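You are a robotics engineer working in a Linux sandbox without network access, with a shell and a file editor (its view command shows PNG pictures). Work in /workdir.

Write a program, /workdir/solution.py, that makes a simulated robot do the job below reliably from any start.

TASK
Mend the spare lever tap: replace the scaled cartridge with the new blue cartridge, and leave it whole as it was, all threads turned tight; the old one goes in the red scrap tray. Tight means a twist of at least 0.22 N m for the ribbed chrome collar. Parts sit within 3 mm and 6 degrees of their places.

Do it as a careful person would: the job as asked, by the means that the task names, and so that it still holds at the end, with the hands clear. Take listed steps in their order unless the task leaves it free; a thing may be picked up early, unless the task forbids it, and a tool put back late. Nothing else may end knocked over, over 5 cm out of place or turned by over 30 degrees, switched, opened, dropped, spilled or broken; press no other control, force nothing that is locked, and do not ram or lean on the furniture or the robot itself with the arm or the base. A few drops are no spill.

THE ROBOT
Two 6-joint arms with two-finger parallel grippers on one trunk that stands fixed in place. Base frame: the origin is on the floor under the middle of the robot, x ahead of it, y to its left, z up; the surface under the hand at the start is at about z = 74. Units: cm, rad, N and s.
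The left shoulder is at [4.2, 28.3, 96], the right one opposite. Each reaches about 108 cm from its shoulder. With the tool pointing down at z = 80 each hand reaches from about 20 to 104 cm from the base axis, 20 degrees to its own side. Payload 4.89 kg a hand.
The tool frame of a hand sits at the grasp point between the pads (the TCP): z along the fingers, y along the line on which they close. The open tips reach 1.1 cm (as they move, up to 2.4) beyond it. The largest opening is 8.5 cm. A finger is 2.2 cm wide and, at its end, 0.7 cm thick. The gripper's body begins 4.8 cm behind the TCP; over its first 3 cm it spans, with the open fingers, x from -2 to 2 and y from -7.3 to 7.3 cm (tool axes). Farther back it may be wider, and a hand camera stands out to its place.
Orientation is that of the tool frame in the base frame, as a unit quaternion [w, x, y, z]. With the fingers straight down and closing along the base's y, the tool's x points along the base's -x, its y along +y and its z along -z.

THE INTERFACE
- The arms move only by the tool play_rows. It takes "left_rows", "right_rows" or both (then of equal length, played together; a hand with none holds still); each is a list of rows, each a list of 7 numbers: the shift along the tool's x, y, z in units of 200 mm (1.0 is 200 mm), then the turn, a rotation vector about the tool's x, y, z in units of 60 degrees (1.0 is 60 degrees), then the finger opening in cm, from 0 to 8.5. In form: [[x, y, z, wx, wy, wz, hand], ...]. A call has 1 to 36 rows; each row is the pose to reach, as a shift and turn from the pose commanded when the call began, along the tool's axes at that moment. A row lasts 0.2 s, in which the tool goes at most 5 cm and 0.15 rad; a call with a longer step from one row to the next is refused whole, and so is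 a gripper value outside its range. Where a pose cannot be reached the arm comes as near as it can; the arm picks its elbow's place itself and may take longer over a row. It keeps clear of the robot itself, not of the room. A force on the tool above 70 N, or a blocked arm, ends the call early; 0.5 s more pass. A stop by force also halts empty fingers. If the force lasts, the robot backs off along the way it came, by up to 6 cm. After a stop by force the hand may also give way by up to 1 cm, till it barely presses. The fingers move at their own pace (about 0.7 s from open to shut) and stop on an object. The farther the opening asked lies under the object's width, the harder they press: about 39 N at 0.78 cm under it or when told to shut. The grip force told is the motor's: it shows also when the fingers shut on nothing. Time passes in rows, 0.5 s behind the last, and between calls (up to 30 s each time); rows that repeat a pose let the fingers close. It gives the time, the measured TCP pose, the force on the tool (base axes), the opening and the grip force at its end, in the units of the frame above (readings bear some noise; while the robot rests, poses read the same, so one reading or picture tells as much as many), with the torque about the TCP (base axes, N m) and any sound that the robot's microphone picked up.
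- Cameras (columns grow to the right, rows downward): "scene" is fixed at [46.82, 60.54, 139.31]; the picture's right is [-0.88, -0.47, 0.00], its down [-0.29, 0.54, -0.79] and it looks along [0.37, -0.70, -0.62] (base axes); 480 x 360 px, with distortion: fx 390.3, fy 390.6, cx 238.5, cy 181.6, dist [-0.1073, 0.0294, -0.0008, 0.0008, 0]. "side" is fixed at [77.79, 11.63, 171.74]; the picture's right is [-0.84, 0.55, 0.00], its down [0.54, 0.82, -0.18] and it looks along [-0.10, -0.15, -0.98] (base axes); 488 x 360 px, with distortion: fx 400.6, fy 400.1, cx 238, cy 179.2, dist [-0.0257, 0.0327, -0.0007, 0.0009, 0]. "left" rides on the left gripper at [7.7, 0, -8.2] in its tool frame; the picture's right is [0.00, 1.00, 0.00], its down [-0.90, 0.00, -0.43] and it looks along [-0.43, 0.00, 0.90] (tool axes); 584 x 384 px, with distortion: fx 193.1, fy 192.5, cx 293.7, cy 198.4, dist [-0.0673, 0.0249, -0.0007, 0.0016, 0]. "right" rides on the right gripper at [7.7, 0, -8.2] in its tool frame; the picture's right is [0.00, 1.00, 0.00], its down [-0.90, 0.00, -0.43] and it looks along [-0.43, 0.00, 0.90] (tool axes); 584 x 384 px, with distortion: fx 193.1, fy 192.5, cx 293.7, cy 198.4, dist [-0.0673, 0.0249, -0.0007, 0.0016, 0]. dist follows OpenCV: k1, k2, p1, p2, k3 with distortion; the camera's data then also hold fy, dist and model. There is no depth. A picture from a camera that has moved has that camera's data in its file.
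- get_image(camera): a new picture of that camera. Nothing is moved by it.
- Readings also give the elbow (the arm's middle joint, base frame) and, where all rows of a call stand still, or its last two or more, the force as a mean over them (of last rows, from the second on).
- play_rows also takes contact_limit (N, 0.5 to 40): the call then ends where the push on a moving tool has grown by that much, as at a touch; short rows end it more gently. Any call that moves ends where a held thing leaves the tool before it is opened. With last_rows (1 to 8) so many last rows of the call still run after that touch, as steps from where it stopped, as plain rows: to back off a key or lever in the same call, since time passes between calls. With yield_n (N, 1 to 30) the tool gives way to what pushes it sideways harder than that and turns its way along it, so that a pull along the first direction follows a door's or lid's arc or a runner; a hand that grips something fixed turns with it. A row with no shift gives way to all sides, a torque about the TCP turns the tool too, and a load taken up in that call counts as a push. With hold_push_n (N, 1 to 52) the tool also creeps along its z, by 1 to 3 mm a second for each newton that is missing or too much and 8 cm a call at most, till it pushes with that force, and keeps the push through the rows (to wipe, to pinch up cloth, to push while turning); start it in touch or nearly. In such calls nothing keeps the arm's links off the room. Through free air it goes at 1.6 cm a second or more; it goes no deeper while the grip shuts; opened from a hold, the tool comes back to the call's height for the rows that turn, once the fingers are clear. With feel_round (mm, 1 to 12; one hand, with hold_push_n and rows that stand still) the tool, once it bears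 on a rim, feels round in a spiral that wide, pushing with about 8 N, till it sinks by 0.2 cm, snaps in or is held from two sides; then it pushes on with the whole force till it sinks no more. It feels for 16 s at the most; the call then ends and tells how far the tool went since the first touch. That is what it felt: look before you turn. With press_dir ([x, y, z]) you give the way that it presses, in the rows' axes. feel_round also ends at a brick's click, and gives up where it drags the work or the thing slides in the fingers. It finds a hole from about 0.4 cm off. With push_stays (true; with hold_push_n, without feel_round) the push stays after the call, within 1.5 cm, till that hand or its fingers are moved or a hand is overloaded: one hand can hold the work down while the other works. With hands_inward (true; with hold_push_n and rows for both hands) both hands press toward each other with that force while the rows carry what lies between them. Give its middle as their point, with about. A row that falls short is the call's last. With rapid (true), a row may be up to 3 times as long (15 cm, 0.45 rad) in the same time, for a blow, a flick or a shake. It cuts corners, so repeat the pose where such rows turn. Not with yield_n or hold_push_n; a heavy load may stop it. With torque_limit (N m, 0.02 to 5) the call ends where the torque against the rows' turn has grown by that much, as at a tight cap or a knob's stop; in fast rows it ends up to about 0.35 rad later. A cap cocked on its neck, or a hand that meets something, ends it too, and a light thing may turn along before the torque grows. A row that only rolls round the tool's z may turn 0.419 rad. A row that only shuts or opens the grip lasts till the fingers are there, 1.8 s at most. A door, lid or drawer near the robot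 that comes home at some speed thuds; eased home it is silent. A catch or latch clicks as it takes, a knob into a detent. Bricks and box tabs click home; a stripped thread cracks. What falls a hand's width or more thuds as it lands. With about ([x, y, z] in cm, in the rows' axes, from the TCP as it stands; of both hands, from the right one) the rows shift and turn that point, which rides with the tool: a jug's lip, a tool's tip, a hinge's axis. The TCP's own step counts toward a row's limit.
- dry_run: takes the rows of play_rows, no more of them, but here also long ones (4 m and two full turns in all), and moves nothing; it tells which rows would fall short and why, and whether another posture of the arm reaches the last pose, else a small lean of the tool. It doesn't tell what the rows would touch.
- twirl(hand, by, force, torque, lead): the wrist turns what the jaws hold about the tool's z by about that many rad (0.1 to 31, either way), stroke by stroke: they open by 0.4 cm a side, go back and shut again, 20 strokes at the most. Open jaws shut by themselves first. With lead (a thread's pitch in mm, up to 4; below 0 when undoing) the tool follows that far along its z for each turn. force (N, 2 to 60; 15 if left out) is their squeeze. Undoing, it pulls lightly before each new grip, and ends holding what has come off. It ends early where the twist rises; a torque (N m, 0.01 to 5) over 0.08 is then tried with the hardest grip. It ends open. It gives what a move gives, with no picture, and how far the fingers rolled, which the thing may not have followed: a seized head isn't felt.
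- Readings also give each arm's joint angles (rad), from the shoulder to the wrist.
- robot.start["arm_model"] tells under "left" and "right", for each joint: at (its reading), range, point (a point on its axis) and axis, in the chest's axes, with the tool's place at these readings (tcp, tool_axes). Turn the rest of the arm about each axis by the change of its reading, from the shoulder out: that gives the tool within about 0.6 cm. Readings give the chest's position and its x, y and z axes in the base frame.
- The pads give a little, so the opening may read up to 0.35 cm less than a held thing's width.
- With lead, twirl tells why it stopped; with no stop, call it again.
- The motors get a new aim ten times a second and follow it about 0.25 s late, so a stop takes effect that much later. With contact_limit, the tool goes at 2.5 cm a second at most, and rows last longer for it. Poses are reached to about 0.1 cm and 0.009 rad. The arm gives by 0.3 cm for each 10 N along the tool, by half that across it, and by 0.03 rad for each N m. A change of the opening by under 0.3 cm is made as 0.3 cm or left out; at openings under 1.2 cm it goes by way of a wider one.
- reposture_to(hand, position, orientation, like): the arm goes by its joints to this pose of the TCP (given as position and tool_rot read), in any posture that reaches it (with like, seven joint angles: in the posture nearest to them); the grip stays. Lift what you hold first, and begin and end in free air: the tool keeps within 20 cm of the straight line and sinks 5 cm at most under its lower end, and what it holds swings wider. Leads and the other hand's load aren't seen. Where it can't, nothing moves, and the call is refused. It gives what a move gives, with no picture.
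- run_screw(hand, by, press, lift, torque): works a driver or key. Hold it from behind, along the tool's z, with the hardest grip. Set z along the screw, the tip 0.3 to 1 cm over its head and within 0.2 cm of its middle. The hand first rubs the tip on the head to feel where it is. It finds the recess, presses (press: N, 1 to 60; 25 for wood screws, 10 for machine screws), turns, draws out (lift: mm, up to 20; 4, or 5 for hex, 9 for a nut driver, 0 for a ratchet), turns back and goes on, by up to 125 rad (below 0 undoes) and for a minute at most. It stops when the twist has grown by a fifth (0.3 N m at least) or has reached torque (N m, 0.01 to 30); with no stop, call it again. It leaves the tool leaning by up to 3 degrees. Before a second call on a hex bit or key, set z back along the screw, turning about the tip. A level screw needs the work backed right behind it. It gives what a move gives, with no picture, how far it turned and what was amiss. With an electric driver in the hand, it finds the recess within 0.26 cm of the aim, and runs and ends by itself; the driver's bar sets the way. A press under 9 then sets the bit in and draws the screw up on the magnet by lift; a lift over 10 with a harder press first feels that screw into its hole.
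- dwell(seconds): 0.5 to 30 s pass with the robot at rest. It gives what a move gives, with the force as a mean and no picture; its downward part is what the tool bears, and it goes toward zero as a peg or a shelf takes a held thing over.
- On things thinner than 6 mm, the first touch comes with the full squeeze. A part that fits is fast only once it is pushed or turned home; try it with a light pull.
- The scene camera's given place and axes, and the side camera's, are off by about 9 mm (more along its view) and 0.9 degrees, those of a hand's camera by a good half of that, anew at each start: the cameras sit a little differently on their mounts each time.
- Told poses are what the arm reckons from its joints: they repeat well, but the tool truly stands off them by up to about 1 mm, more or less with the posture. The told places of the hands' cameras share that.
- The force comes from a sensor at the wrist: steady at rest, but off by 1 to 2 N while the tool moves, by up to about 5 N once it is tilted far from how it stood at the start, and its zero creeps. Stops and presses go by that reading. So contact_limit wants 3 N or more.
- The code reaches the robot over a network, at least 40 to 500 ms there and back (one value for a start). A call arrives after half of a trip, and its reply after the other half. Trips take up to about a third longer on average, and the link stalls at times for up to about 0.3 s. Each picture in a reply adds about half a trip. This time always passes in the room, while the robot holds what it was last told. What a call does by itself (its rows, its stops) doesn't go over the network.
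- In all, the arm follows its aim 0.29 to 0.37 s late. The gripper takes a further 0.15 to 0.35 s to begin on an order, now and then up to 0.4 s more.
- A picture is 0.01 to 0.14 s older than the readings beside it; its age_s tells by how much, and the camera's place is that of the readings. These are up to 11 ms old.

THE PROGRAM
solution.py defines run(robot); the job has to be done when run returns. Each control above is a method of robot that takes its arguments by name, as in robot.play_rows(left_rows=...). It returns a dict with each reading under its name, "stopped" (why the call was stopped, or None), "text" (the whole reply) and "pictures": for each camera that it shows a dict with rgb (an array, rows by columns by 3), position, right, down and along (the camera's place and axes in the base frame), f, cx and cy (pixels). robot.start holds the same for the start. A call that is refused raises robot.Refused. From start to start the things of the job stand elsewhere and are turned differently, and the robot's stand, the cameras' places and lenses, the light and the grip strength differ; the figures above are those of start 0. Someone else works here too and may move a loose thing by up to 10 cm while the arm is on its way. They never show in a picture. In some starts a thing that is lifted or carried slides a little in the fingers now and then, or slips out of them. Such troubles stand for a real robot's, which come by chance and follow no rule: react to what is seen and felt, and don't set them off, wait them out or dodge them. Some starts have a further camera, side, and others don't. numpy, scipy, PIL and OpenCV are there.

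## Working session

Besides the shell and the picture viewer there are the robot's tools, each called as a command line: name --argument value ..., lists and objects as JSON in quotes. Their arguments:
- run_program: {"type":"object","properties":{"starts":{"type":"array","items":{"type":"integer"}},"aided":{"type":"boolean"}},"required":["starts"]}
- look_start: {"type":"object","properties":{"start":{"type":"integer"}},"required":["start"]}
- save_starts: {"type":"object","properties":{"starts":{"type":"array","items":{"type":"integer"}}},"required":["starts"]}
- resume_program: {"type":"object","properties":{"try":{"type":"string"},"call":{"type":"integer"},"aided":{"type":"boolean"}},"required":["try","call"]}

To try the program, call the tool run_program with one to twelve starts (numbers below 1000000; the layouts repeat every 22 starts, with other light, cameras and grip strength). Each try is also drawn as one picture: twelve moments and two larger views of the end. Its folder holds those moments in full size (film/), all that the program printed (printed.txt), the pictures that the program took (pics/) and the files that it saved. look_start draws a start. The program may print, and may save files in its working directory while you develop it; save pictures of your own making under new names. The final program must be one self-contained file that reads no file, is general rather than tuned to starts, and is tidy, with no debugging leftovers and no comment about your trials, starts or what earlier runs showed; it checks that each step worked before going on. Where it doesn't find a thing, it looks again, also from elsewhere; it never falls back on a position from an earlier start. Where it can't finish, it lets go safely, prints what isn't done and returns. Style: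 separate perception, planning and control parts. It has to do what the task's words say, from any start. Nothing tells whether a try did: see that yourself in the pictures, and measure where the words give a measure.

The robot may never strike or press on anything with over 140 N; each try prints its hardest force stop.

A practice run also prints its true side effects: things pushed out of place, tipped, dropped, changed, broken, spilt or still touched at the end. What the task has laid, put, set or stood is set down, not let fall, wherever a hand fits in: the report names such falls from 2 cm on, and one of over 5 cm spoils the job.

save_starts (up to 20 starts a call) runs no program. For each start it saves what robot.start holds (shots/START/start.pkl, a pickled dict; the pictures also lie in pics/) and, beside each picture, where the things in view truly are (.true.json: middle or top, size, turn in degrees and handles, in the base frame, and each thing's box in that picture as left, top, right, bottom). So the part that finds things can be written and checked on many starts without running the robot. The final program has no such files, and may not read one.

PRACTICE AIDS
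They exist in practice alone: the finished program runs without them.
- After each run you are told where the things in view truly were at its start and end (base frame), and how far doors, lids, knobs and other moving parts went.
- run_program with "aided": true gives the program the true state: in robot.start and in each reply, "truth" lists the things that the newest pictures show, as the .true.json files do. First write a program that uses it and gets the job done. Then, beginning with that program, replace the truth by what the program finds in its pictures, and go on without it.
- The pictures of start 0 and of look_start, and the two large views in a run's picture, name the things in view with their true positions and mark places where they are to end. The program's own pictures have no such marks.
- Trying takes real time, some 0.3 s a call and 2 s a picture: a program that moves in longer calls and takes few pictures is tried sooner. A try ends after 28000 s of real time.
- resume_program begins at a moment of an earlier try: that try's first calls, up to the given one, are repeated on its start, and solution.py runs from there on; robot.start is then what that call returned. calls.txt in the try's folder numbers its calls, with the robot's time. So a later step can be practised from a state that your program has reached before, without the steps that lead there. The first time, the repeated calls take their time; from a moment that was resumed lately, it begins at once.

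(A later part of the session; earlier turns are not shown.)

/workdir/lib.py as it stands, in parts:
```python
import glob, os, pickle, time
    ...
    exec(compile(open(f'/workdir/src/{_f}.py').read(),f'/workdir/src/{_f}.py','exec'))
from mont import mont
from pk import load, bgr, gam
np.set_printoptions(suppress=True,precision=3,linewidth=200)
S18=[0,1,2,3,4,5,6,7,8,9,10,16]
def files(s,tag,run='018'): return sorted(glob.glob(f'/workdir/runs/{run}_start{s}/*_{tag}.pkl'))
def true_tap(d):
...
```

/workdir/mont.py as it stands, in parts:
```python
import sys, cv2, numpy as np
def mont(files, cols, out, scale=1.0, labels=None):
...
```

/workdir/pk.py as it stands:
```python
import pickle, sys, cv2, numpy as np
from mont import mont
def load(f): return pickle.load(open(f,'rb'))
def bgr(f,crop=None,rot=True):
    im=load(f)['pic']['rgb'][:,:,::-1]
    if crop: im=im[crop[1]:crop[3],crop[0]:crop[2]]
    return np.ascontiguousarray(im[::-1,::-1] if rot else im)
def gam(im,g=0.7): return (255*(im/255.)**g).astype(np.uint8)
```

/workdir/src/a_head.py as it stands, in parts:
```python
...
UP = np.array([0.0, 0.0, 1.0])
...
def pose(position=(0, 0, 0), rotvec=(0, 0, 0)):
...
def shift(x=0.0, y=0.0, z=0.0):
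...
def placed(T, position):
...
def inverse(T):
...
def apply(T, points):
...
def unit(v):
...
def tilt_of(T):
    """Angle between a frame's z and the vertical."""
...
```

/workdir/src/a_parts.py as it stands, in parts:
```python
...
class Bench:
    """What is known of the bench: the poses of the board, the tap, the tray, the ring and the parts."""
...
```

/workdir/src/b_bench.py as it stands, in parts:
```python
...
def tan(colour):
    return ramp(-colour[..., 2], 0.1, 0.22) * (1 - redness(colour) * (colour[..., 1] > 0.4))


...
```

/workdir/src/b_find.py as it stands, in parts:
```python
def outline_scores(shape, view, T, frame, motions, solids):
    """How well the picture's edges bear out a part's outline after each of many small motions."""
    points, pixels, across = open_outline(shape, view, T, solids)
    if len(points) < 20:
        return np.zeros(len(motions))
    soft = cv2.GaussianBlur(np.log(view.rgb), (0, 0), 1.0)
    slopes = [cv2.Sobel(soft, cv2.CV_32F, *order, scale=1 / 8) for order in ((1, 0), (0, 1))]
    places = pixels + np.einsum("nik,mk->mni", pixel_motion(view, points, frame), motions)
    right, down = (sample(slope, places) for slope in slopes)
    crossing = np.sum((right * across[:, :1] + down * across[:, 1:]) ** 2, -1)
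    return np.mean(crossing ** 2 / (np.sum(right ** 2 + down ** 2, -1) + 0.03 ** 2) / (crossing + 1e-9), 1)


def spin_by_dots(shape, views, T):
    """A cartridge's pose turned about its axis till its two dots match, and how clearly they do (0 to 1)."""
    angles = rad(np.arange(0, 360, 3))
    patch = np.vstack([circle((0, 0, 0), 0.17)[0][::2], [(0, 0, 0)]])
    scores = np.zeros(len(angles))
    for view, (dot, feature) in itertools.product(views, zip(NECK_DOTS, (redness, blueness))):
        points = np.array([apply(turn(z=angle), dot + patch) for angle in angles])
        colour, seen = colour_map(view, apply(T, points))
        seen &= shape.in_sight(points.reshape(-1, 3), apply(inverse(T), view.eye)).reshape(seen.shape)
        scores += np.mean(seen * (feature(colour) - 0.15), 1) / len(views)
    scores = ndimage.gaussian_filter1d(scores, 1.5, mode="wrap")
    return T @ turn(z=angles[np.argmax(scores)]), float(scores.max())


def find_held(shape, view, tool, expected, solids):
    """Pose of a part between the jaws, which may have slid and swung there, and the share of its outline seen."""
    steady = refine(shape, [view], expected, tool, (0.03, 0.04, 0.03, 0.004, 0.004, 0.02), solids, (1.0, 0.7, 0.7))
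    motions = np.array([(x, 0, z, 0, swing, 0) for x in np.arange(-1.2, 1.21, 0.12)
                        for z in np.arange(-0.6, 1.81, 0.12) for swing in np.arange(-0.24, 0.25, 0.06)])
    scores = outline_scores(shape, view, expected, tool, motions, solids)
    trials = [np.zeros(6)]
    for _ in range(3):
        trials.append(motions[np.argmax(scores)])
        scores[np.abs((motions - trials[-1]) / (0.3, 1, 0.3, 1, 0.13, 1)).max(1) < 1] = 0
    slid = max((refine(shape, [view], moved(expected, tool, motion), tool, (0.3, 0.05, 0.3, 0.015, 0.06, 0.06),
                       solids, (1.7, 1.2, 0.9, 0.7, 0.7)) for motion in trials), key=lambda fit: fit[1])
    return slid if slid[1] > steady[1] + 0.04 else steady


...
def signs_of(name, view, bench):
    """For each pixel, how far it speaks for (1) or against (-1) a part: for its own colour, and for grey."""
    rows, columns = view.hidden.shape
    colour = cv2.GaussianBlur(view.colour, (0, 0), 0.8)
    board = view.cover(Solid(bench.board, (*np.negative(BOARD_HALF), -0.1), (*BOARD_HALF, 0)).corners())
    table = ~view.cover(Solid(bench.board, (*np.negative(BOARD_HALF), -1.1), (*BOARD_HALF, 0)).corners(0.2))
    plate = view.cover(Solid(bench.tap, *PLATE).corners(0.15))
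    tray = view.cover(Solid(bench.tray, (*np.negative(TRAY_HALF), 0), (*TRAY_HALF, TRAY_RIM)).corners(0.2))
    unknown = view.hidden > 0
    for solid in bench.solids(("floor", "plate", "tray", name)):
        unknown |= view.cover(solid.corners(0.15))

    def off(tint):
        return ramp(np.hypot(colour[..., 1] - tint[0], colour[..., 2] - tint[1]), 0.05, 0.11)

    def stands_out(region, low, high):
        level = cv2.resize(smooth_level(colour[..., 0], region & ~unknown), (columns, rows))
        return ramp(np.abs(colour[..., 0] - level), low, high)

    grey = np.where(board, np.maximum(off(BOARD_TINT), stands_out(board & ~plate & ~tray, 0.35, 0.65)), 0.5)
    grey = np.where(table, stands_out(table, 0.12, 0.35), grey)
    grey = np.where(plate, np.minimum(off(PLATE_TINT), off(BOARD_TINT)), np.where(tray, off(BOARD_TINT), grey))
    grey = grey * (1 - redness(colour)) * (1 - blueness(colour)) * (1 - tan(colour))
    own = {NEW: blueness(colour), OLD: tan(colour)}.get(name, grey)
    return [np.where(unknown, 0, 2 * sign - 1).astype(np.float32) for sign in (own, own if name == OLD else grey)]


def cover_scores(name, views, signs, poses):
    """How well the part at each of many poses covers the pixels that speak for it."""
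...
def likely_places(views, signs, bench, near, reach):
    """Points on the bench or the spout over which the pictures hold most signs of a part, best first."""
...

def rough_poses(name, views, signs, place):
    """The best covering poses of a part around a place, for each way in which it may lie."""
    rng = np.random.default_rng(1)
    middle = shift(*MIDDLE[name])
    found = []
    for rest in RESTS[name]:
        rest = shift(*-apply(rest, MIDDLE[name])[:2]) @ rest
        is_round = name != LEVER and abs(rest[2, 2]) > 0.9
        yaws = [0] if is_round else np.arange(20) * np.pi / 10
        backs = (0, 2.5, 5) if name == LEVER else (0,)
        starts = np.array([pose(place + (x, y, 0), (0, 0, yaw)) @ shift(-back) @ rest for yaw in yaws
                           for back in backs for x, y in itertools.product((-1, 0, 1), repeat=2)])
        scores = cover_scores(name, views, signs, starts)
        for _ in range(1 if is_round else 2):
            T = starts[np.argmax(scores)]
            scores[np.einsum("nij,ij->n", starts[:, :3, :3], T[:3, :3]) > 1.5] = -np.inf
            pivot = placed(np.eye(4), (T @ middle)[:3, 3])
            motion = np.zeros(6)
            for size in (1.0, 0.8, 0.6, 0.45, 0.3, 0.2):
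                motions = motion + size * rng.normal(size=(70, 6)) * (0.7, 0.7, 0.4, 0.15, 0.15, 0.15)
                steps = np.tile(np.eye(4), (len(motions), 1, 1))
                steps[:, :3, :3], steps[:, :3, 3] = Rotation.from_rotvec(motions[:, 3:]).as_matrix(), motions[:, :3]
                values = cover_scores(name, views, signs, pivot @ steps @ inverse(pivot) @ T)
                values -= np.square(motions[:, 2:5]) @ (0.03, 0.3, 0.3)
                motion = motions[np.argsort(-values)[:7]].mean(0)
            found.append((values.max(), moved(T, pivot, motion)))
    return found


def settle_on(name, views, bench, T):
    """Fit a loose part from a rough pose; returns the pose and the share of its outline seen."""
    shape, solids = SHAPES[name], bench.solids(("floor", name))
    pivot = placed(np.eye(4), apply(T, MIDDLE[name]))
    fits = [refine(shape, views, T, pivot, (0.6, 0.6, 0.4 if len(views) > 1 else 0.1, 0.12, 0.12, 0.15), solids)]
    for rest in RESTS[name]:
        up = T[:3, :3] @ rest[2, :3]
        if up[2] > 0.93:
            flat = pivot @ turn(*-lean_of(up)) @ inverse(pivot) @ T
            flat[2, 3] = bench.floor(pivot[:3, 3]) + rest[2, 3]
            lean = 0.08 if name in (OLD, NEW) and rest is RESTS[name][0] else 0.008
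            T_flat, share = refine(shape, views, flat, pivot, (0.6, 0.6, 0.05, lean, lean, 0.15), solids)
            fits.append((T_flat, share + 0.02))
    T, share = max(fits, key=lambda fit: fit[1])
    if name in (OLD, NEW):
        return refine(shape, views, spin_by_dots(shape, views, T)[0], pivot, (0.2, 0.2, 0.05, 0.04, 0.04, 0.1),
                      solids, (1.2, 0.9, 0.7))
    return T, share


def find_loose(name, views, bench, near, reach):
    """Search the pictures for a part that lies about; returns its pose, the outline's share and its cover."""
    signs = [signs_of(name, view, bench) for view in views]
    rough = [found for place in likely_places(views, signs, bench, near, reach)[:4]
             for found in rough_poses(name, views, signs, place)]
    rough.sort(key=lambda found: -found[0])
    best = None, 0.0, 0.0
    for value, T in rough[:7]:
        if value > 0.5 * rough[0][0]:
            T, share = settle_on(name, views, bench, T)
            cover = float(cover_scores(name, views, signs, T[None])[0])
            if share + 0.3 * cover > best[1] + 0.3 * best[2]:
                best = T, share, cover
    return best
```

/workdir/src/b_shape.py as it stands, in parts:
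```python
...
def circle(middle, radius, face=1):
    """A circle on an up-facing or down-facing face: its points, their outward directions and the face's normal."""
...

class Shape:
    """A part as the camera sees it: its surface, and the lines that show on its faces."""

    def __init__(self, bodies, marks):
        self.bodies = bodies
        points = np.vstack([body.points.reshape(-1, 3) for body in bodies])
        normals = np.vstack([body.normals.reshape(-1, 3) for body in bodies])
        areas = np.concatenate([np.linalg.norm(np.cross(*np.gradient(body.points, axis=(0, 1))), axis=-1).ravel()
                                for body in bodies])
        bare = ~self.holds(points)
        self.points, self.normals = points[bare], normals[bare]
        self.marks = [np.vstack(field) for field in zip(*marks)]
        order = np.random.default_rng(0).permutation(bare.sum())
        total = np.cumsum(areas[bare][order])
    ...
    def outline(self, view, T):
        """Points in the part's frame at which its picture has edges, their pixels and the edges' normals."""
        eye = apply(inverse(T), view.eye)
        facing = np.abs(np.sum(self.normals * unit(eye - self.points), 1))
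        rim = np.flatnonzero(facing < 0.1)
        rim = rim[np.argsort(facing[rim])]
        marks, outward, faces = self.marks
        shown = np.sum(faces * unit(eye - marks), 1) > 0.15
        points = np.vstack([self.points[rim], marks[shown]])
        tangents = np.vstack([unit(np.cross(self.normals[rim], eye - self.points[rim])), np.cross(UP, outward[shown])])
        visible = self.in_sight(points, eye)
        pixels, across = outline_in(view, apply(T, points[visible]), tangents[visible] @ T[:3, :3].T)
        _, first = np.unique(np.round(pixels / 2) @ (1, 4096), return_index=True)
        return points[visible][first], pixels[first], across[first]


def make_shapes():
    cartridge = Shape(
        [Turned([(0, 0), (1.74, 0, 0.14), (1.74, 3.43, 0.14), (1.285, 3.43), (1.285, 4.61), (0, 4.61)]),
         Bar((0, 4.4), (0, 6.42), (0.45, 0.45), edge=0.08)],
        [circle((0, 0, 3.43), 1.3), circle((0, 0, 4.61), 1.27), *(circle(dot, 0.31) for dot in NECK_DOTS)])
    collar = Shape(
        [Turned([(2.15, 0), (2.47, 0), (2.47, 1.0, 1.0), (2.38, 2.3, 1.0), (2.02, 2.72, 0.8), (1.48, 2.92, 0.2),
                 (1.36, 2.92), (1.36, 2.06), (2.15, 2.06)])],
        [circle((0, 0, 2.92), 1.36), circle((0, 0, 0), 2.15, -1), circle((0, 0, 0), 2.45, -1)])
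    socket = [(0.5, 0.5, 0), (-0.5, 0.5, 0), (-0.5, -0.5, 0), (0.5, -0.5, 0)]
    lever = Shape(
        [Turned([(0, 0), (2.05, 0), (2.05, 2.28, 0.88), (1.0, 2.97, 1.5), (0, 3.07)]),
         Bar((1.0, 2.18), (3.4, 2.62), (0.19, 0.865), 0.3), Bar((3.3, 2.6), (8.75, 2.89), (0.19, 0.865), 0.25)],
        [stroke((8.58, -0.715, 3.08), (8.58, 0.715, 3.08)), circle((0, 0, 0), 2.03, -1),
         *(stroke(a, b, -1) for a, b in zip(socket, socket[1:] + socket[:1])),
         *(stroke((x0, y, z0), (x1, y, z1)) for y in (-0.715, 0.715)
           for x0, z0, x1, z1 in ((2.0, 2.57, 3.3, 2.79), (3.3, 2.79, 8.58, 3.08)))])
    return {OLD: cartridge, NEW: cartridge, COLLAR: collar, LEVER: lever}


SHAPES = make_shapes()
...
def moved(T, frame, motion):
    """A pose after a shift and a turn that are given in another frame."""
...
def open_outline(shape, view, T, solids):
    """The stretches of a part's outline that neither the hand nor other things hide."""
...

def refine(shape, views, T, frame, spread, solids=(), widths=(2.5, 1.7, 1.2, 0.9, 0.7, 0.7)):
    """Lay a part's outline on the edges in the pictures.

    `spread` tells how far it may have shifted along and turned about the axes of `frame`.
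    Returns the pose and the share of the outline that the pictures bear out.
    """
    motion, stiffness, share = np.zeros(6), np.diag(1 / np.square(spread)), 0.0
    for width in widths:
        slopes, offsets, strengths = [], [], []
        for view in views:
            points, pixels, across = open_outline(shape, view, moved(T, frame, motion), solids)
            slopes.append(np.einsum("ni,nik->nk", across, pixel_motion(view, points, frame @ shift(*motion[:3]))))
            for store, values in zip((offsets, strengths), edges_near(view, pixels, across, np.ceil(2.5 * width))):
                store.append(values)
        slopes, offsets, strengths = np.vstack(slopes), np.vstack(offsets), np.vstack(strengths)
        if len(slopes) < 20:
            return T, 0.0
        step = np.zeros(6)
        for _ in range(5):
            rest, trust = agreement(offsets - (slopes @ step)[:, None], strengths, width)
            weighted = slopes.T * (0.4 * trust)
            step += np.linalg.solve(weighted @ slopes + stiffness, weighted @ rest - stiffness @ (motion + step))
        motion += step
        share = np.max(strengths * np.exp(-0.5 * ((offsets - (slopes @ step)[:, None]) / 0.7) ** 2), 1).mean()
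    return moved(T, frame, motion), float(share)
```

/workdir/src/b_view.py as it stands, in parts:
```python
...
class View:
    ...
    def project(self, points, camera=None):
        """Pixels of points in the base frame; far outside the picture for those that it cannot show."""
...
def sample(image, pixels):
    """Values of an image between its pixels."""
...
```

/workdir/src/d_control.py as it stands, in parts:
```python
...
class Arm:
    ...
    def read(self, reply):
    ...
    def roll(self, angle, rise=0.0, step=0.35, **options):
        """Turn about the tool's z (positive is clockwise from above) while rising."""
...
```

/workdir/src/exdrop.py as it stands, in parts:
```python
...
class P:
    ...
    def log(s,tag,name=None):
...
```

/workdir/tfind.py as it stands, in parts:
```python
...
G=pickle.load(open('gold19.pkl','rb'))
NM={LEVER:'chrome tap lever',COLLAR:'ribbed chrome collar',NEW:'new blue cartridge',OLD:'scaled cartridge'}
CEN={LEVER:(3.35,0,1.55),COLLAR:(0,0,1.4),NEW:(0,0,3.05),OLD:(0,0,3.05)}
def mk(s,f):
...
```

```bash
cd /workdir; cp src/b_find.py old/b_find_v1.py; sed -i 's/ramp(-colour\[..., 2\], 0.1, 0.22)/ramp(-colour[..., 2], 0.06, 0.15)/' src/b_bench.py
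python - <<'E'
s=open('/workdir/src/b_find.py').read()
head=s[:s.index('def outline_scores')]
a=s.index('def outline_scores'); b=s.index('def spin_by_dots')
new_scores='''def edge_field(view, blur):
    """For each pixel, the direction of the edges about it as a vector at twice their angle, at most 1 long."""
    light = np.log(view.rgb)
    right, down = (cv2.Sobel(light, cv2.CV_32F, *order, scale=1 / 8) for order in ((1, 0), (0, 1)))
    field = np.dstack([(right ** 2 - down ** 2).sum(2), 2 * (right * down).sum(2), (right ** 2 + down ** 2).sum(2)])
    field = cv2.GaussianBlur(field, (0, 0), 0.7)
    return cv2.GaussianBlur(field[..., :2] / (field[..., 2:] + 0.06 ** 2), (0, 0), blur)


def motion_matrices(motions):
    steps = np.tile(np.eye(4), (len(motions), 1, 1))
    steps[:, :3, :3], steps[:, :3, 3] = Rotation.from_rotvec(motions[:, 3:]).as_matrix(), motions[:, :3]
    return steps


def outline_scores(shape, view, field, T, frame, motions, solids):
    """How well a picture's edges bear out a part's outline after each of many small motions."""
    points, _, across = open_outline(shape, view, T, solids)
    if len(points) < 20:
        return np.zeros(len(motions))
    keep = np.random.default_rng(0).permutation(len(points))[:110]
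    steps, (x, y) = frame @ motion_matrices(motions) @ inverse(frame), across[keep].T
    values = sample(field, view.project(points[keep] @ steps[:, :3, :3].transpose(0, 2, 1) + steps[:, None, :3, 3]))
    return np.mean(values[..., 0] * (x * x - y * y) + values[..., 1] * 2 * x * y, 1)


'''
s=s[:a]+new_scores+s[b:]
s=s.replace("scores = outline_scores(shape, view, expected, tool, motions, solids)","scores = outline_scores(shape, view, edge_field(view, 0.8), expected, tool, motions, solids)")
s=s.replace('''    for solid in bench.solids(("floor", "plate", "tray", name)):
        unknown |=''','''    unlike = {NEW: ("leaflet", "tap", "ring"), OLD: ("leaflet",)}.get(name, ())
    for solid in bench.solids(("floor", "plate", "tray", name, *unlike)):
        unknown |=''')
a=s.index('def rough_poses'); b=s.index('def settle_on')
s=s[:a]+'''def rough_poses(name, views, signs, place):
    """The best covering poses of a part around a place, for each way in which it may lie."""
    rng = np.random.default_rng(1)
    found = []
    for rest in RESTS[name]:
        rest = shift(*-apply(rest, MIDDLE[name])[:2]) @ rest
        is_round = name != LEVER and abs(rest[2, 2]) > 0.9
        yaws = [0] if is_round else np.arange(20) * np.pi / 10
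        backs = (0, 2.5, 5) if name == LEVER else (0,)
        starts = np.array([pose(place + (x, y, 0), (0, 0, yaw)) @ shift(-back) @ rest for yaw in yaws
                           for back in backs for x, y in itertools.product((-1, 0, 1), repeat=2)])
        scores = cover_scores(name, views, signs, starts)
        for _ in range(1 if is_round else 4 if name == COLLAR else 2):
            T = starts[np.argmax(scores)]
            scores[np.einsum("nij,ij->n", starts[:, :3, :3], T[:3, :3]) > 2] = -np.inf
            pivot, motion = placed(np.eye(4), apply(T, MIDDLE[name])), np.zeros(6)
            for size in (1.0, 0.7, 0.5, 0.3):
                motions = motion + size * rng.normal(size=(50, 6)) * (0.7, 0.7, 0, 0, 0, 0.15)
                values = cover_scores(name, views, signs, pivot @ motion_matrices(motions) @ inverse(pivot) @ T)
                motion = motions[np.argsort(-values)[:6]].mean(0)
            found.append((values.max(), moved(T, pivot, motion)))
    return found


def snap_to_edges(name, views, fields, T, solids):
    """Search near a rough pose, level and leaning, for the poses that the edges bear out best, with their scores."""
    is_round = name != LEVER and abs(T[2, 2]) > 0.9
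    middle = apply(T, MIDDLE[name])
    pivot = pose(middle, (0, 0, np.arctan2(T[1, 0], T[0, 0]) if name == LEVER else np.arctan2(T[1, 2], T[0, 2])))
    leans = [(0, 0), (0, 0.35), (0, -0.35)]
    if is_round or name == LEVER:
        leans = [(0, 0)] + [(0.38 * np.cos(a), (0.38 if is_round else 0.2) * np.sin(a)) for a in np.arange(6) * np.pi / 3]
    spots = np.arange(-1.2, 1.3, 0.3)
    motions = np.array([(x, y, z, 0, 0, yaw) for x in spots for y in spots for z in (-0.6, 0, 0.5, 1.0)
                        for yaw in ((0,) if is_round else (-0.08, 0, 0.08) if name == LEVER else (-0.2, 0, 0.2))])
    found = []
    for lean in leans:
        leaning = moved(T, pivot, (0, 0, 0, *lean, 0))
        scores = np.mean([outline_scores(SHAPES[name], view, field, leaning, pivot, motions, solids)
                          for view, field in zip(views, fields)], 0) - 0.02 * np.abs(motions[:, 2])
        found.append((scores.max() + 0.02 * (lean == (0, 0)), moved(leaning, pivot, motions[np.argmax(scores)])))
    return found


'''+s[b:]
a=s.index('def find_loose')
s=s[:a]+'''def find_loose(name, views, bench, near, reach):
    """Search the pictures for a part that lies about; returns its pose, the outline's share and its cover."""
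    signs = [signs_of(name, view, bench) for view in views]
    fields = [edge_field(view, 1.2) for view in views]
    solids = bench.solids(("floor", "leaflet", name))
    rough = [found for place in likely_places(views, signs, bench, near, reach)[:4]
             for found in rough_poses(name, views, signs, place)]
    rough.sort(key=lambda found: -found[0])
    snapped = [(score + 0.1 * cover, T) for cover, start in rough[:12] if cover > 0.4 * rough[0][0] - 0.05
               for score, T in snap_to_edges(name, views, fields, start, solids)]
    best = None, 0.0, 0.0
    for _, T in sorted(snapped, key=lambda found: -found[0])[:6]:
        T, share = settle_on(name, views, bench, T)
        cover = float(cover_scores(name, views, signs, T[None])[0])
        if share + 0.15 * cover > best[1] + 0.15 * best[2]:
            best = T, share, cover
    return best
'''
s=s.replace('''SHAPES[name], bench.solids(("floor", name))''','''SHAPES[name], bench.solids(("floor", "leaflet", name))''')
s=s.replace('''(0.6, 0.6, 0.4 if len(views) > 1 else 0.1, 0.12, 0.12, 0.15), solids)]''','''(0.4, 0.4, 0.4 if len(views) > 1 else 0.1, 0.12, 0.12, 0.15), solids)]''')
open('/workdir/src/b_find.py','w').write(s)
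s=open('/workdir/src/b_shape.py').read()
s=s.replace("widths=(2.5, 1.7, 1.2, 0.9, 0.7, 0.7)","widths=(1.7, 1.2, 0.9, 0.7, 0.7)")
open('/workdir/src/b_shape.py','w').write(s)
E
OMP_NUM_THREADS=1 timeout 575 python tfind.py | sort -k2,2 -s
```

```text
 2 col tilt 180 | far(2) d 0.10 tilt   -0 sh 0.63 cv 0.64 2.1s | near(2) d 0.06 tilt   -0 sh 0.58 cv 0.61 
 1 col tilt 180 | far(2) d 0.08 tilt   -0 sh 0.60 cv 0.60 2.6s | near(2) d 0.08 tilt   -0 sh 0.54 cv 0.58 
 3 col tilt 180 | far(2) d 0.08 tilt   -0 sh 0.63 cv 0.59 1.8s | near(2) d 0.05 tilt   -0 sh 0.65 cv 0.52 
 5 col tilt  22 | far(2) d 0.25 tilt   -1 sh 0.54 cv 0.38 2.0s | near(2) d 0.07 tilt   -1 sh 0.62 cv 0.39 
 8 col tilt   0 | far(2) d 0.08 tilt    2 sh 0.41 cv 0.50 2.2s | near(2) d 0.09 tilt    3 sh 0.38 cv 0.54 
 9 col tilt   0 | far(2) d 0.17 tilt    2 sh 0.47 cv 0.51 2.0s | near(2) d 0.11 tilt    0 sh 0.49 cv 0.54 
10 col tilt  90 | far(2) d 0.38 tilt   -2 sh 0.55 cv 0.50 2.1s | near(2) d 1.56 tilt  -23 sh 0.48 cv 0.55 BAD
11 col tilt 154 | far(2) d 0.14 tilt    2 sh 0.49 cv 0.58 1.9s | near(2) d 0.12 tilt    1 sh 0.60 cv 0.55 
12 col tilt 180 | far(2) d 0.11 tilt   -0 sh 0.69 cv 0.26 2.5s | near(2) d 0.09 tilt   -0 sh 0.65 cv 0.50 
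14 col tilt   0 | far(2) d 0.31 tilt   11 sh 0.49 cv 0.46 1.9s | near(2) d 0.08 tilt    0 sh 0.43 cv 0.52 
 1 lev tilt 165 | far(2) d 0.11 tilt   -3 sh 0.56 cv 0.99 5.5s | near(2) d 1.27 tilt -160 sh 0.46 cv 0.51 BAD
 2 lev tilt  90 | far(2) d 0.45 tilt    3 sh 0.40 cv 0.40 5.4s | near(2) d 0.29 tilt    5 sh 0.36 cv 0.40 
 3 lev tilt  90 | far(2) d 0.81 tilt    8 sh 0.47 cv 0.45 5.1s | near(2) d 0.26 tilt   -6 sh 0.51 cv 0.39 
 5 lev tilt   0 | far(2) d 0.06 tilt    0 sh 0.64 cv 0.99 4.5s | near(2) d 0.03 tilt    0 sh 0.65 cv 0.95 
 6 lev tilt 177 | far(2) d 0.11 tilt    0 sh 0.65 cv 1.13 4.9s | near(2) d 0.15 tilt   -1 sh 0.60 cv 1.15 
 8 lev tilt  90 | far(2) d 0.95 tilt    5 sh 0.41 cv 0.50 4.8s | near(2) d 0.29 tilt  -17 sh 0.43 cv 0.52 BAD
 9 lev tilt 177 | far(2) d 0.15 tilt   -0 sh 0.56 cv 0.76 5.4s | near(2) d 0.14 tilt   -1 sh 0.61 cv 1.00 
10 lev tilt  24 | far(2) d 1.09 tilt  156 sh 0.38 cv 0.68 5.2s | near(2) d 0.13 tilt    0 sh 0.55 cv 0.75 
11 lev tilt   0 | far(2) d 0.30 tilt   15 sh 0.51 cv 0.91 4.3s | near(2) d 0.09 tilt    4 sh 0.53 cv 0.74 
12 lev tilt   0 | far(2) d 0.61 tilt   17 sh 0.58 cv 0.74 5.1s | near(2) d 0.10 tilt    0 sh 0.53 cv 0.67 
14 lev tilt   0 | far(2) d 0.19 tilt    7 sh 0.53 cv 0.82 4.6s | near(2) d 0.10 tilt    0 sh 0.52 cv 0.75 
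 1 new tilt   7 | far(2) none sh 0.00 cv 0.00 0.1s | near(2) d 0.08 tilt    0 sh 0.70 cv 0.01 
 2 new tilt  90 | far(2) d 0.06 tilt   -0 sh 0.84 cv 0.61 1.3s | near(2) d 0.10 tilt   -0 sh 0.79 cv 0.64 
 3 new tilt  89 | far(2) d 0.08 tilt    0 sh 0.83 cv 0.74 1.2s | near(2) d 0.07 tilt   -0 sh 0.85 cv 0.69 
 5 new tilt  90 | far(2) d 0.09 tilt   -1 sh 0.82 cv 0.67 1.3s | near(2) d 0.08 tilt    0 sh 0.88 cv 0.68 
 8 new tilt  90 | far(2) d 0.06 tilt   -2 sh 0.86 cv 0.79 1.2s | near(2) d 0.04 tilt   -0 sh 0.81 cv 0.76 
 9 new tilt 114 | far(2) d 0.03 tilt    0 sh 0.83 cv 0.80 1.2s | near(2) d 0.09 tilt   -1 sh 0.85 cv 0.76 
10 new tilt  90 | far(2) d 2.70 tilt   -2 sh 0.52 cv 0.45 1.3s | near(2) d 0.04 tilt   -2 sh 0.78 cv 0.59 
11 new tilt  90 | far(2) d 2.86 tilt   -9 sh 0.79 cv 0.42 1.3s | near(2) d 0.03 tilt    0 sh 0.73 cv 0.61 
 2 old tilt  90 | far(2) d 0.12 tilt   -0 sh 0.58 cv 0.84 1.2s | near(2) d 0.08 tilt    0 sh 0.57 cv 0.86 
 1 old tilt  90 | far(2) d 0.07 tilt   -1 sh 0.73 cv 0.84 1.5s | near(2) d 0.03 tilt    1 sh 0.66 cv 0.81 
 3 old tilt  84 | far(2) d 0.07 tilt    5 sh 0.76 cv 0.79 1.3s | near(2) d 0.03 tilt    0 sh 0.74 cv 0.75 
 5 old tilt  90 | far(2) d 0.11 tilt   -1 sh 0.71 cv 0.79 1.4s | near(2) d 0.05 tilt   -0 sh 0.71 cv 0.79 
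 8 old tilt  90 | far(2) d 0.09 tilt    3 sh 0.61 cv 0.74 1.4s | near(2) d 0.02 tilt    0 sh 0.69 cv 0.76 
 9 old tilt   7 | far(2) d 0.18 tilt    0 sh 0.70 cv 0.43 1.2s | near(2) d 0.13 tilt    0 sh 0.74 cv 0.53 
10 old tilt  90 | far(2) d 0.10 tilt    1 sh 0.72 cv 0.82 1.2s | near(2) d 0.09 tilt    0 sh 0.71 cv 0.81 
11 old tilt  90 | far(2) d 0.08 tilt   -0 sh 0.71 cv 0.86 1.3s | near(2) d 0.06 tilt    0 sh 0.65 cv 0.80 
12 old tilt  90 | far(2) d 0.09 tilt   -0 sh 0.69 cv 0.73 1.3s | near(2) d 0.08 tilt   -0 sh 0.69 cv 0.68 
14 old tilt   7 | far(2) d 0.10 tilt    0 sh 0.69 cv 0.40 1.2s | near(2) d 0.08 tilt    0 sh 0.67 cv 0.52 
```

```bash
cd /workdir; cat > t4.py <<'E'
from tfind import *
def zoom2(v,name,T,c,size=400,k=3.2):
    c=v.project(c); M=np.array([[-k,0,size/2+k*c[0]],[0,-k,size/2+k*c[1]]])
    im=gam(cv2.warpAffine(v.raw[:,:,::-1].copy(),M,(size,size),flags=cv2.INTER_CUBIC),0.7).copy()
    for q in SHAPES[name].outline(v,T)[1]@M[:,:2].T+M[:,2]: cv2.circle(im,(int(round(q[0])),int(round(q[1]))),0,(0,255,255),-1)
    return im
def setup(s):
    g=G[s]; b=Bench(); b.board=g['board']; b.tap=g['tap']; b.tray=b.tap@shift(0,-19,0); return g,b
if __name__=='__main__':
  out=[]
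  for s,n in ((2,LEVER),(3,LEVER),(8,LEVER),(8,COLLAR),(10,COLLAR),(1,LEVER)):
    g,b=setup(s)
    W=[mk(s,f) for tag in ('near_','far_') for f in files(s,tag+n[:3],'019')]; t=W[1][1]['truth'][NM[n]]; c=np.array(t['centre'])+g['tap'][:3,3]-g['true'][:3,3]
    T,sh,cv=find_loose(n,[v for v,_ in W],b,c,6)
    print(s,n,t,'\n   ',apply(T,CEN[n])-c,np.degrees(tilt_of(T)),sh,T[2,:3],T[2,3])
    out+=[zoom2(v,n,T,c) for v,_ in W[:2]]
  mont(out,4,'v/a.png',1)
E
OMP_NUM_THREADS=1 python t4.py
```

```text
2 lever {'name': 'chrome tap lever', 'centre': [84.3, -15.6, 76.7], 'size': [4.2, 10.9, 3.1], 'yaw': 162.0, 'tilt': 90, 'foot_top_z': [73.9, 79.6]} 
    [ 0.338  0.025 -0.322] 73.05285038995443 0.36156435157615907 [-0.07  -0.954  0.291] 76.15649974219897
3 lever {'name': 'chrome tap lever', 'centre': [68.6, 20.4, 75.6], 'size': [4.2, 10.9, 3.1], 'yaw': 169.0, 'tilt': 90, 'foot_top_z': [72.8, 78.5]} 
    [ 0.054 -0.234 -0.111] 82.40175800832976 0.4469987195502986 [-0.088  0.987  0.132] 75.57629158066527
8 lever {'name': 'chrome tap lever', 'centre': [73.8, 11.5, 76.7], 'size': [4.2, 10.9, 3.1], 'yaw': 76.0, 'tilt': 90, 'foot_top_z': [73.9, 79.6]} 
    [ 0.087  0.105 -0.236] 73.10745355521667 0.38216537289458696 [-0.147  0.946  0.291] 76.50286590953307
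8 collar {'name': 'ribbed chrome collar', 'centre': [88.6, -20.0, 76.5], 'size': [5.0, 5.0, 2.8], 'yaw': -92.0, 'tilt': 0, 'foot_top_z': [75.1, 77.9]} 
    [-0.086  0.008 -0.018] 3.158467155197684 0.3951842760066578 [-0.029 -0.047  0.998] 75.08191173063547
10 collar {'name': 'ribbed chrome collar', 'centre': [76.0, 33.9, 76.4], 'size': [5.0, 5.0, 2.8], 'yaw': 19.0, 'tilt': 90, 'foot_top_z': [73.3, 79.5]} 
    [ 0.495  0.054 -0.023] 72.89757602863837 0.4133790158147091 [-0.956  0.008  0.294] 75.96172007544874
1 lever {'name': 'chrome tap lever', 'centre': [79.1, -17.1, 77.3], 'size': [4.2, 10.9, 3.1], 'yaw': 38.0, 'tilt': 165, 'foot_top_z': [74.3, 80.3]} 
    [ 0.042 -0.013  0.17 ] 161.63435980106559 0.5032615535622901 [ 0.301  0.094 -0.949] 77.93310151309163
```

View /workdir/v/a.png

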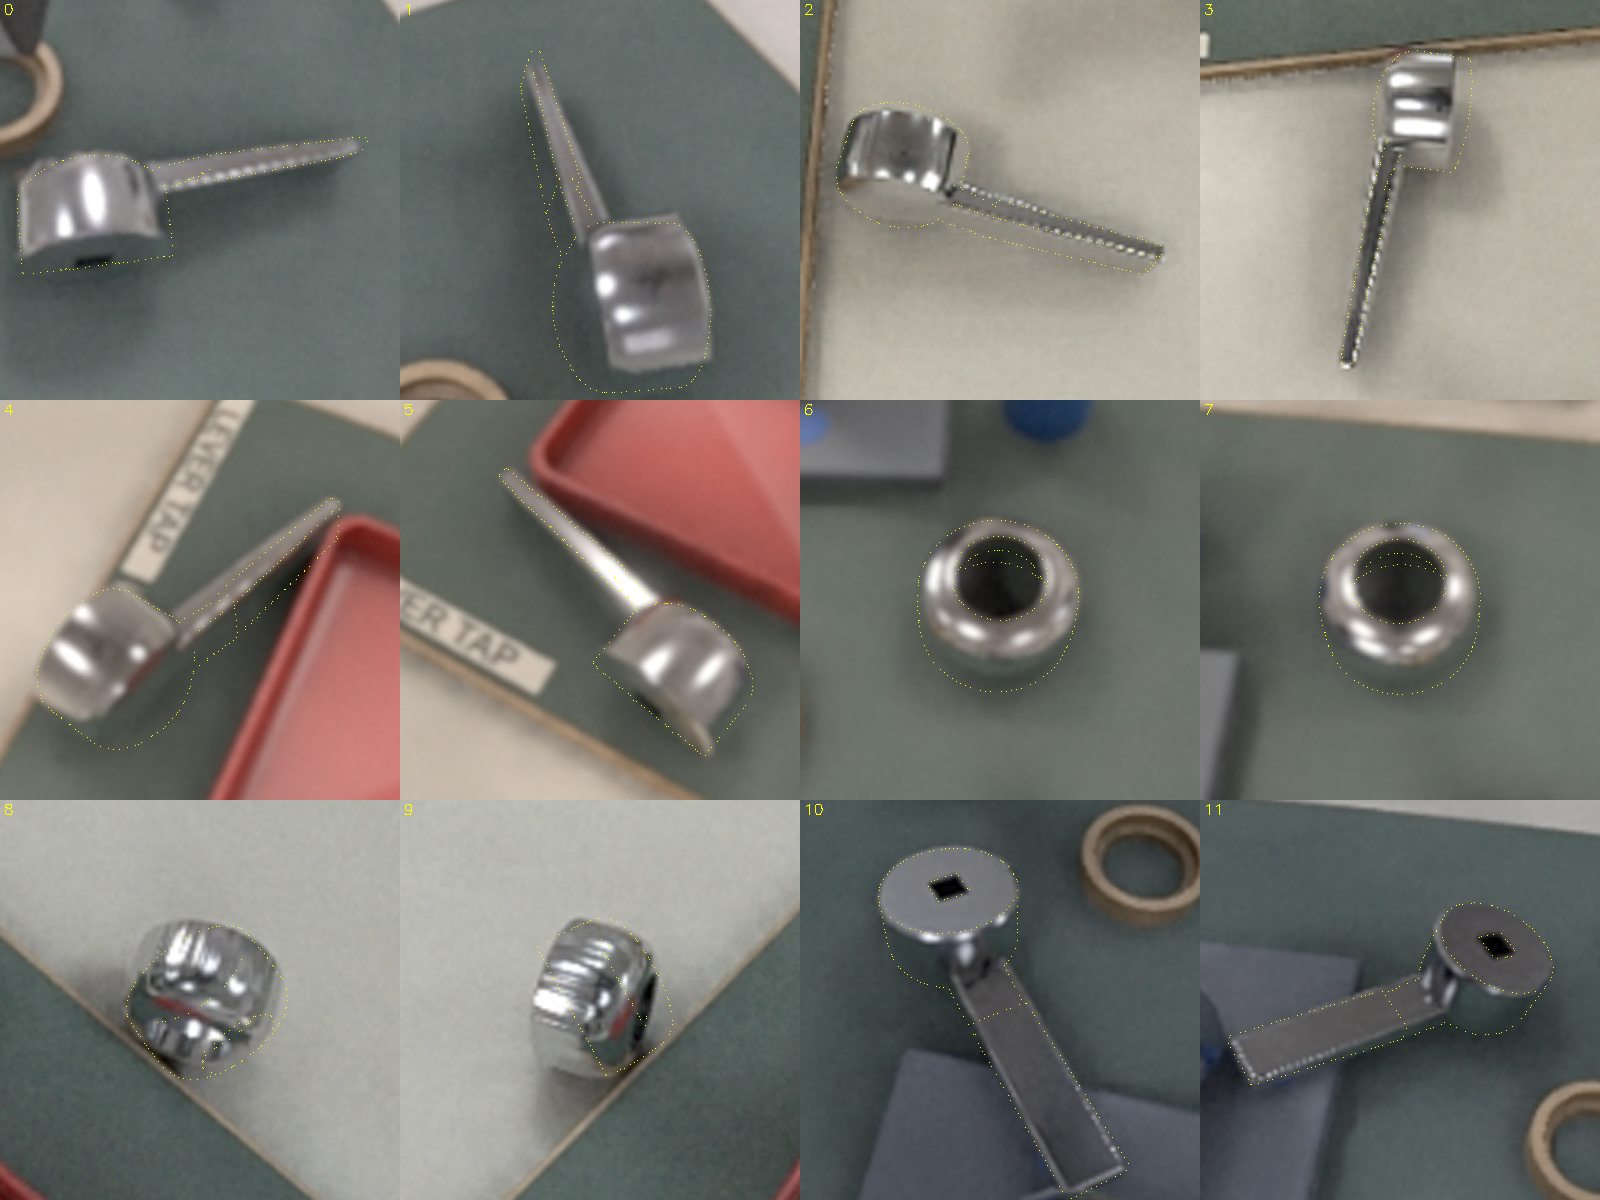

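```bash
cd /workdir; python - <<'E'
s=open('/workdir/src/b_shape.py').read()
s=s.replace('''class Shape:
    """A part as the camera sees it: its surface, and the lines that show on its faces."""

    def __init__(self, bodies, marks):
        self.bodies = bodies
''','''def zero_line(body, values):
    """Points at which a function over a body's surface passes zero, with the normals and the line's tangents."""
    found = []
    slopes, spans = np.gradient(values), np.gradient(body.points, axis=(0, 1))
    for di, dj in ((1, 0), (0, 1)):
        i, j = np.nonzero((values * np.roll(values, (-di, -dj), (0, 1)))[:, :-1] < 0)
        here, there = (i, j), ((i + di) % len(values), j + dj)
        share = (values[here] / (values[here] - values[there]))[:, None]
        tangents = spans[0][here] * slopes[1][here][:, None] - spans[1][here] * slopes[0][here][:, None]
        found.append((body.points[here] * (1 - share) + body.points[there] * share, body.normals[here], tangents))
    return [np.vstack(field) for field in zip(*found)]


def mirrored_rise(normals, back, up=UP):
    """How steeply the line of sight rises after a mirror; `back` points to the eye."""
    return 2 * np.sum(normals * back, -1) * (normals @ up) - back @ up


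class Shape:
    """A part as the camera sees it: its surface, and the lines that show on its faces."""

    def __init__(self, bodies, marks, is_chrome=False):
        self.bodies, self.is_chrome = bodies, is_chrome
''')
a=s.index('        facing = np.abs(np.sum(self.normals * unit(eye'); b=s.index('        visible = self.in_sight')
s=s[:a]+'''        facing = np.abs(np.sum(self.normals * unit(eye - self.points), 1))
        lies_low = self.is_chrome and T[2, 3] < BOARD_Z + 5.5
        rim = np.flatnonzero((facing < 0.1) & (self.normals @ T[2, :3] > (RIM if lies_low else -2)))
        rim = rim[np.argsort(facing[rim])]
        marks, outward, faces = self.marks
        lines = [(marks, faces, np.cross(UP, outward))]
        lines += [zero_line(body, mirrored_rise(body.normals, unit(eye - body.points), T[2, :3]) + HOR)
                  for body in self.bodies * int(lies_low)]
        points, normals, tangents = (np.vstack(field) for field in zip(*lines))
        shown = np.sum(normals * unit(eye - points), 1) > 0.15
        points = np.vstack([self.points[rim], points[shown]])
        tangents = unit(np.vstack([np.cross(self.normals[rim], eye - self.points[rim]), tangents[shown]]) + 1e-12)
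'''+s[b:]
s=s.replace("circle((0, 0, 0), 2.45, -1)])","circle((0, 0, 0), 2.45, -1)], True)").replace("(3.3, 2.79, 8.58, 3.08)))])","(3.3, 2.79, 8.58, 3.08)))], True)")
open('/workdir/src/b_shape.py','w').write(s)
s=open('/workdir/lib.py').read()
s=s.replace("from mont","RIM=float(os.environ.get('RIM',0)); HOR=float(os.environ.get('HOR',0.15))\nfrom mont")
open('/workdir/lib.py','w').write(s)
E
sed -i "s/print(s,n,t,'\\\\n   ',/print(s,n,t['tilt'],/" t4.py
export OMP_NUM_THREADS=1; (RIM=2 python t4.py > o0.txt; cp v/a.png v/b.png) & sleep 8; RIM=-0.1 python t4.py > o1.txt; wait; cat o0.txt o1.txt
```

```text
2 lever 90 [-0.111 -0.062  0.069] 89.97665164778788 0.4740994260441341 [-0.116 -0.993  0.   ] 77.15181105055044
3 lever 90 [-0.117 -0.473  0.287] 109.13074996301052 0.5903547345591085 [-0.018  0.945 -0.328] 76.45479590432191
8 lever 90 [-0.102  0.23   0.064] 90.06231393398608 0.43700099813235593 [-0.128  0.992 -0.001] 77.19268205202924
8 collar 0 [-0.     0.041 -0.017] 0.09758173332402316 0.6196733598345514 [ 0.002 -0.001  1.   ] 75.08097190588292
10 collar 90 [ 0.096  0.49  -0.087] 24.060166360843382 0.5051407762874673 [0.407 0.014 0.913] 75.03177853331721
1 lever 165 [0.017 0.026 0.139] 163.08530581921835 0.6319379064323893 [ 0.284  0.063 -0.957] 77.96895598675876
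2 lever 90 [-0.154 -0.229  0.189] 96.92648663625647 0.4149292887287686 [-0.049 -0.992 -0.121] 77.23307559161627
3 lever 90 [-0.035 -0.288  0.071] 89.80480899045891 0.48460422193363356 [-0.118  0.993  0.003] 76.05763123083258
8 lever 90 [-0.14   0.123  0.021] 90.11217683835636 0.38197447373666654 [-0.125  0.992 -0.002] 77.1410429144979
8 collar 0 [-0.025  0.029 -0.049] 0.2911952682149456 0.5101062463709284 [-0.003 -0.004  1.   ] 75.0487589813917
10 collar 90 [-0.122  0.349  0.05 ] 17.155447244527217 0.4377612085706014 [ 0.295 -0.005  0.956] 75.10893934050962
1 lever 165 [ 0.033 -0.009  0.136] 162.51758283954464 0.5878295686766858 [ 0.29   0.078 -0.954] 77.94090938676786
```

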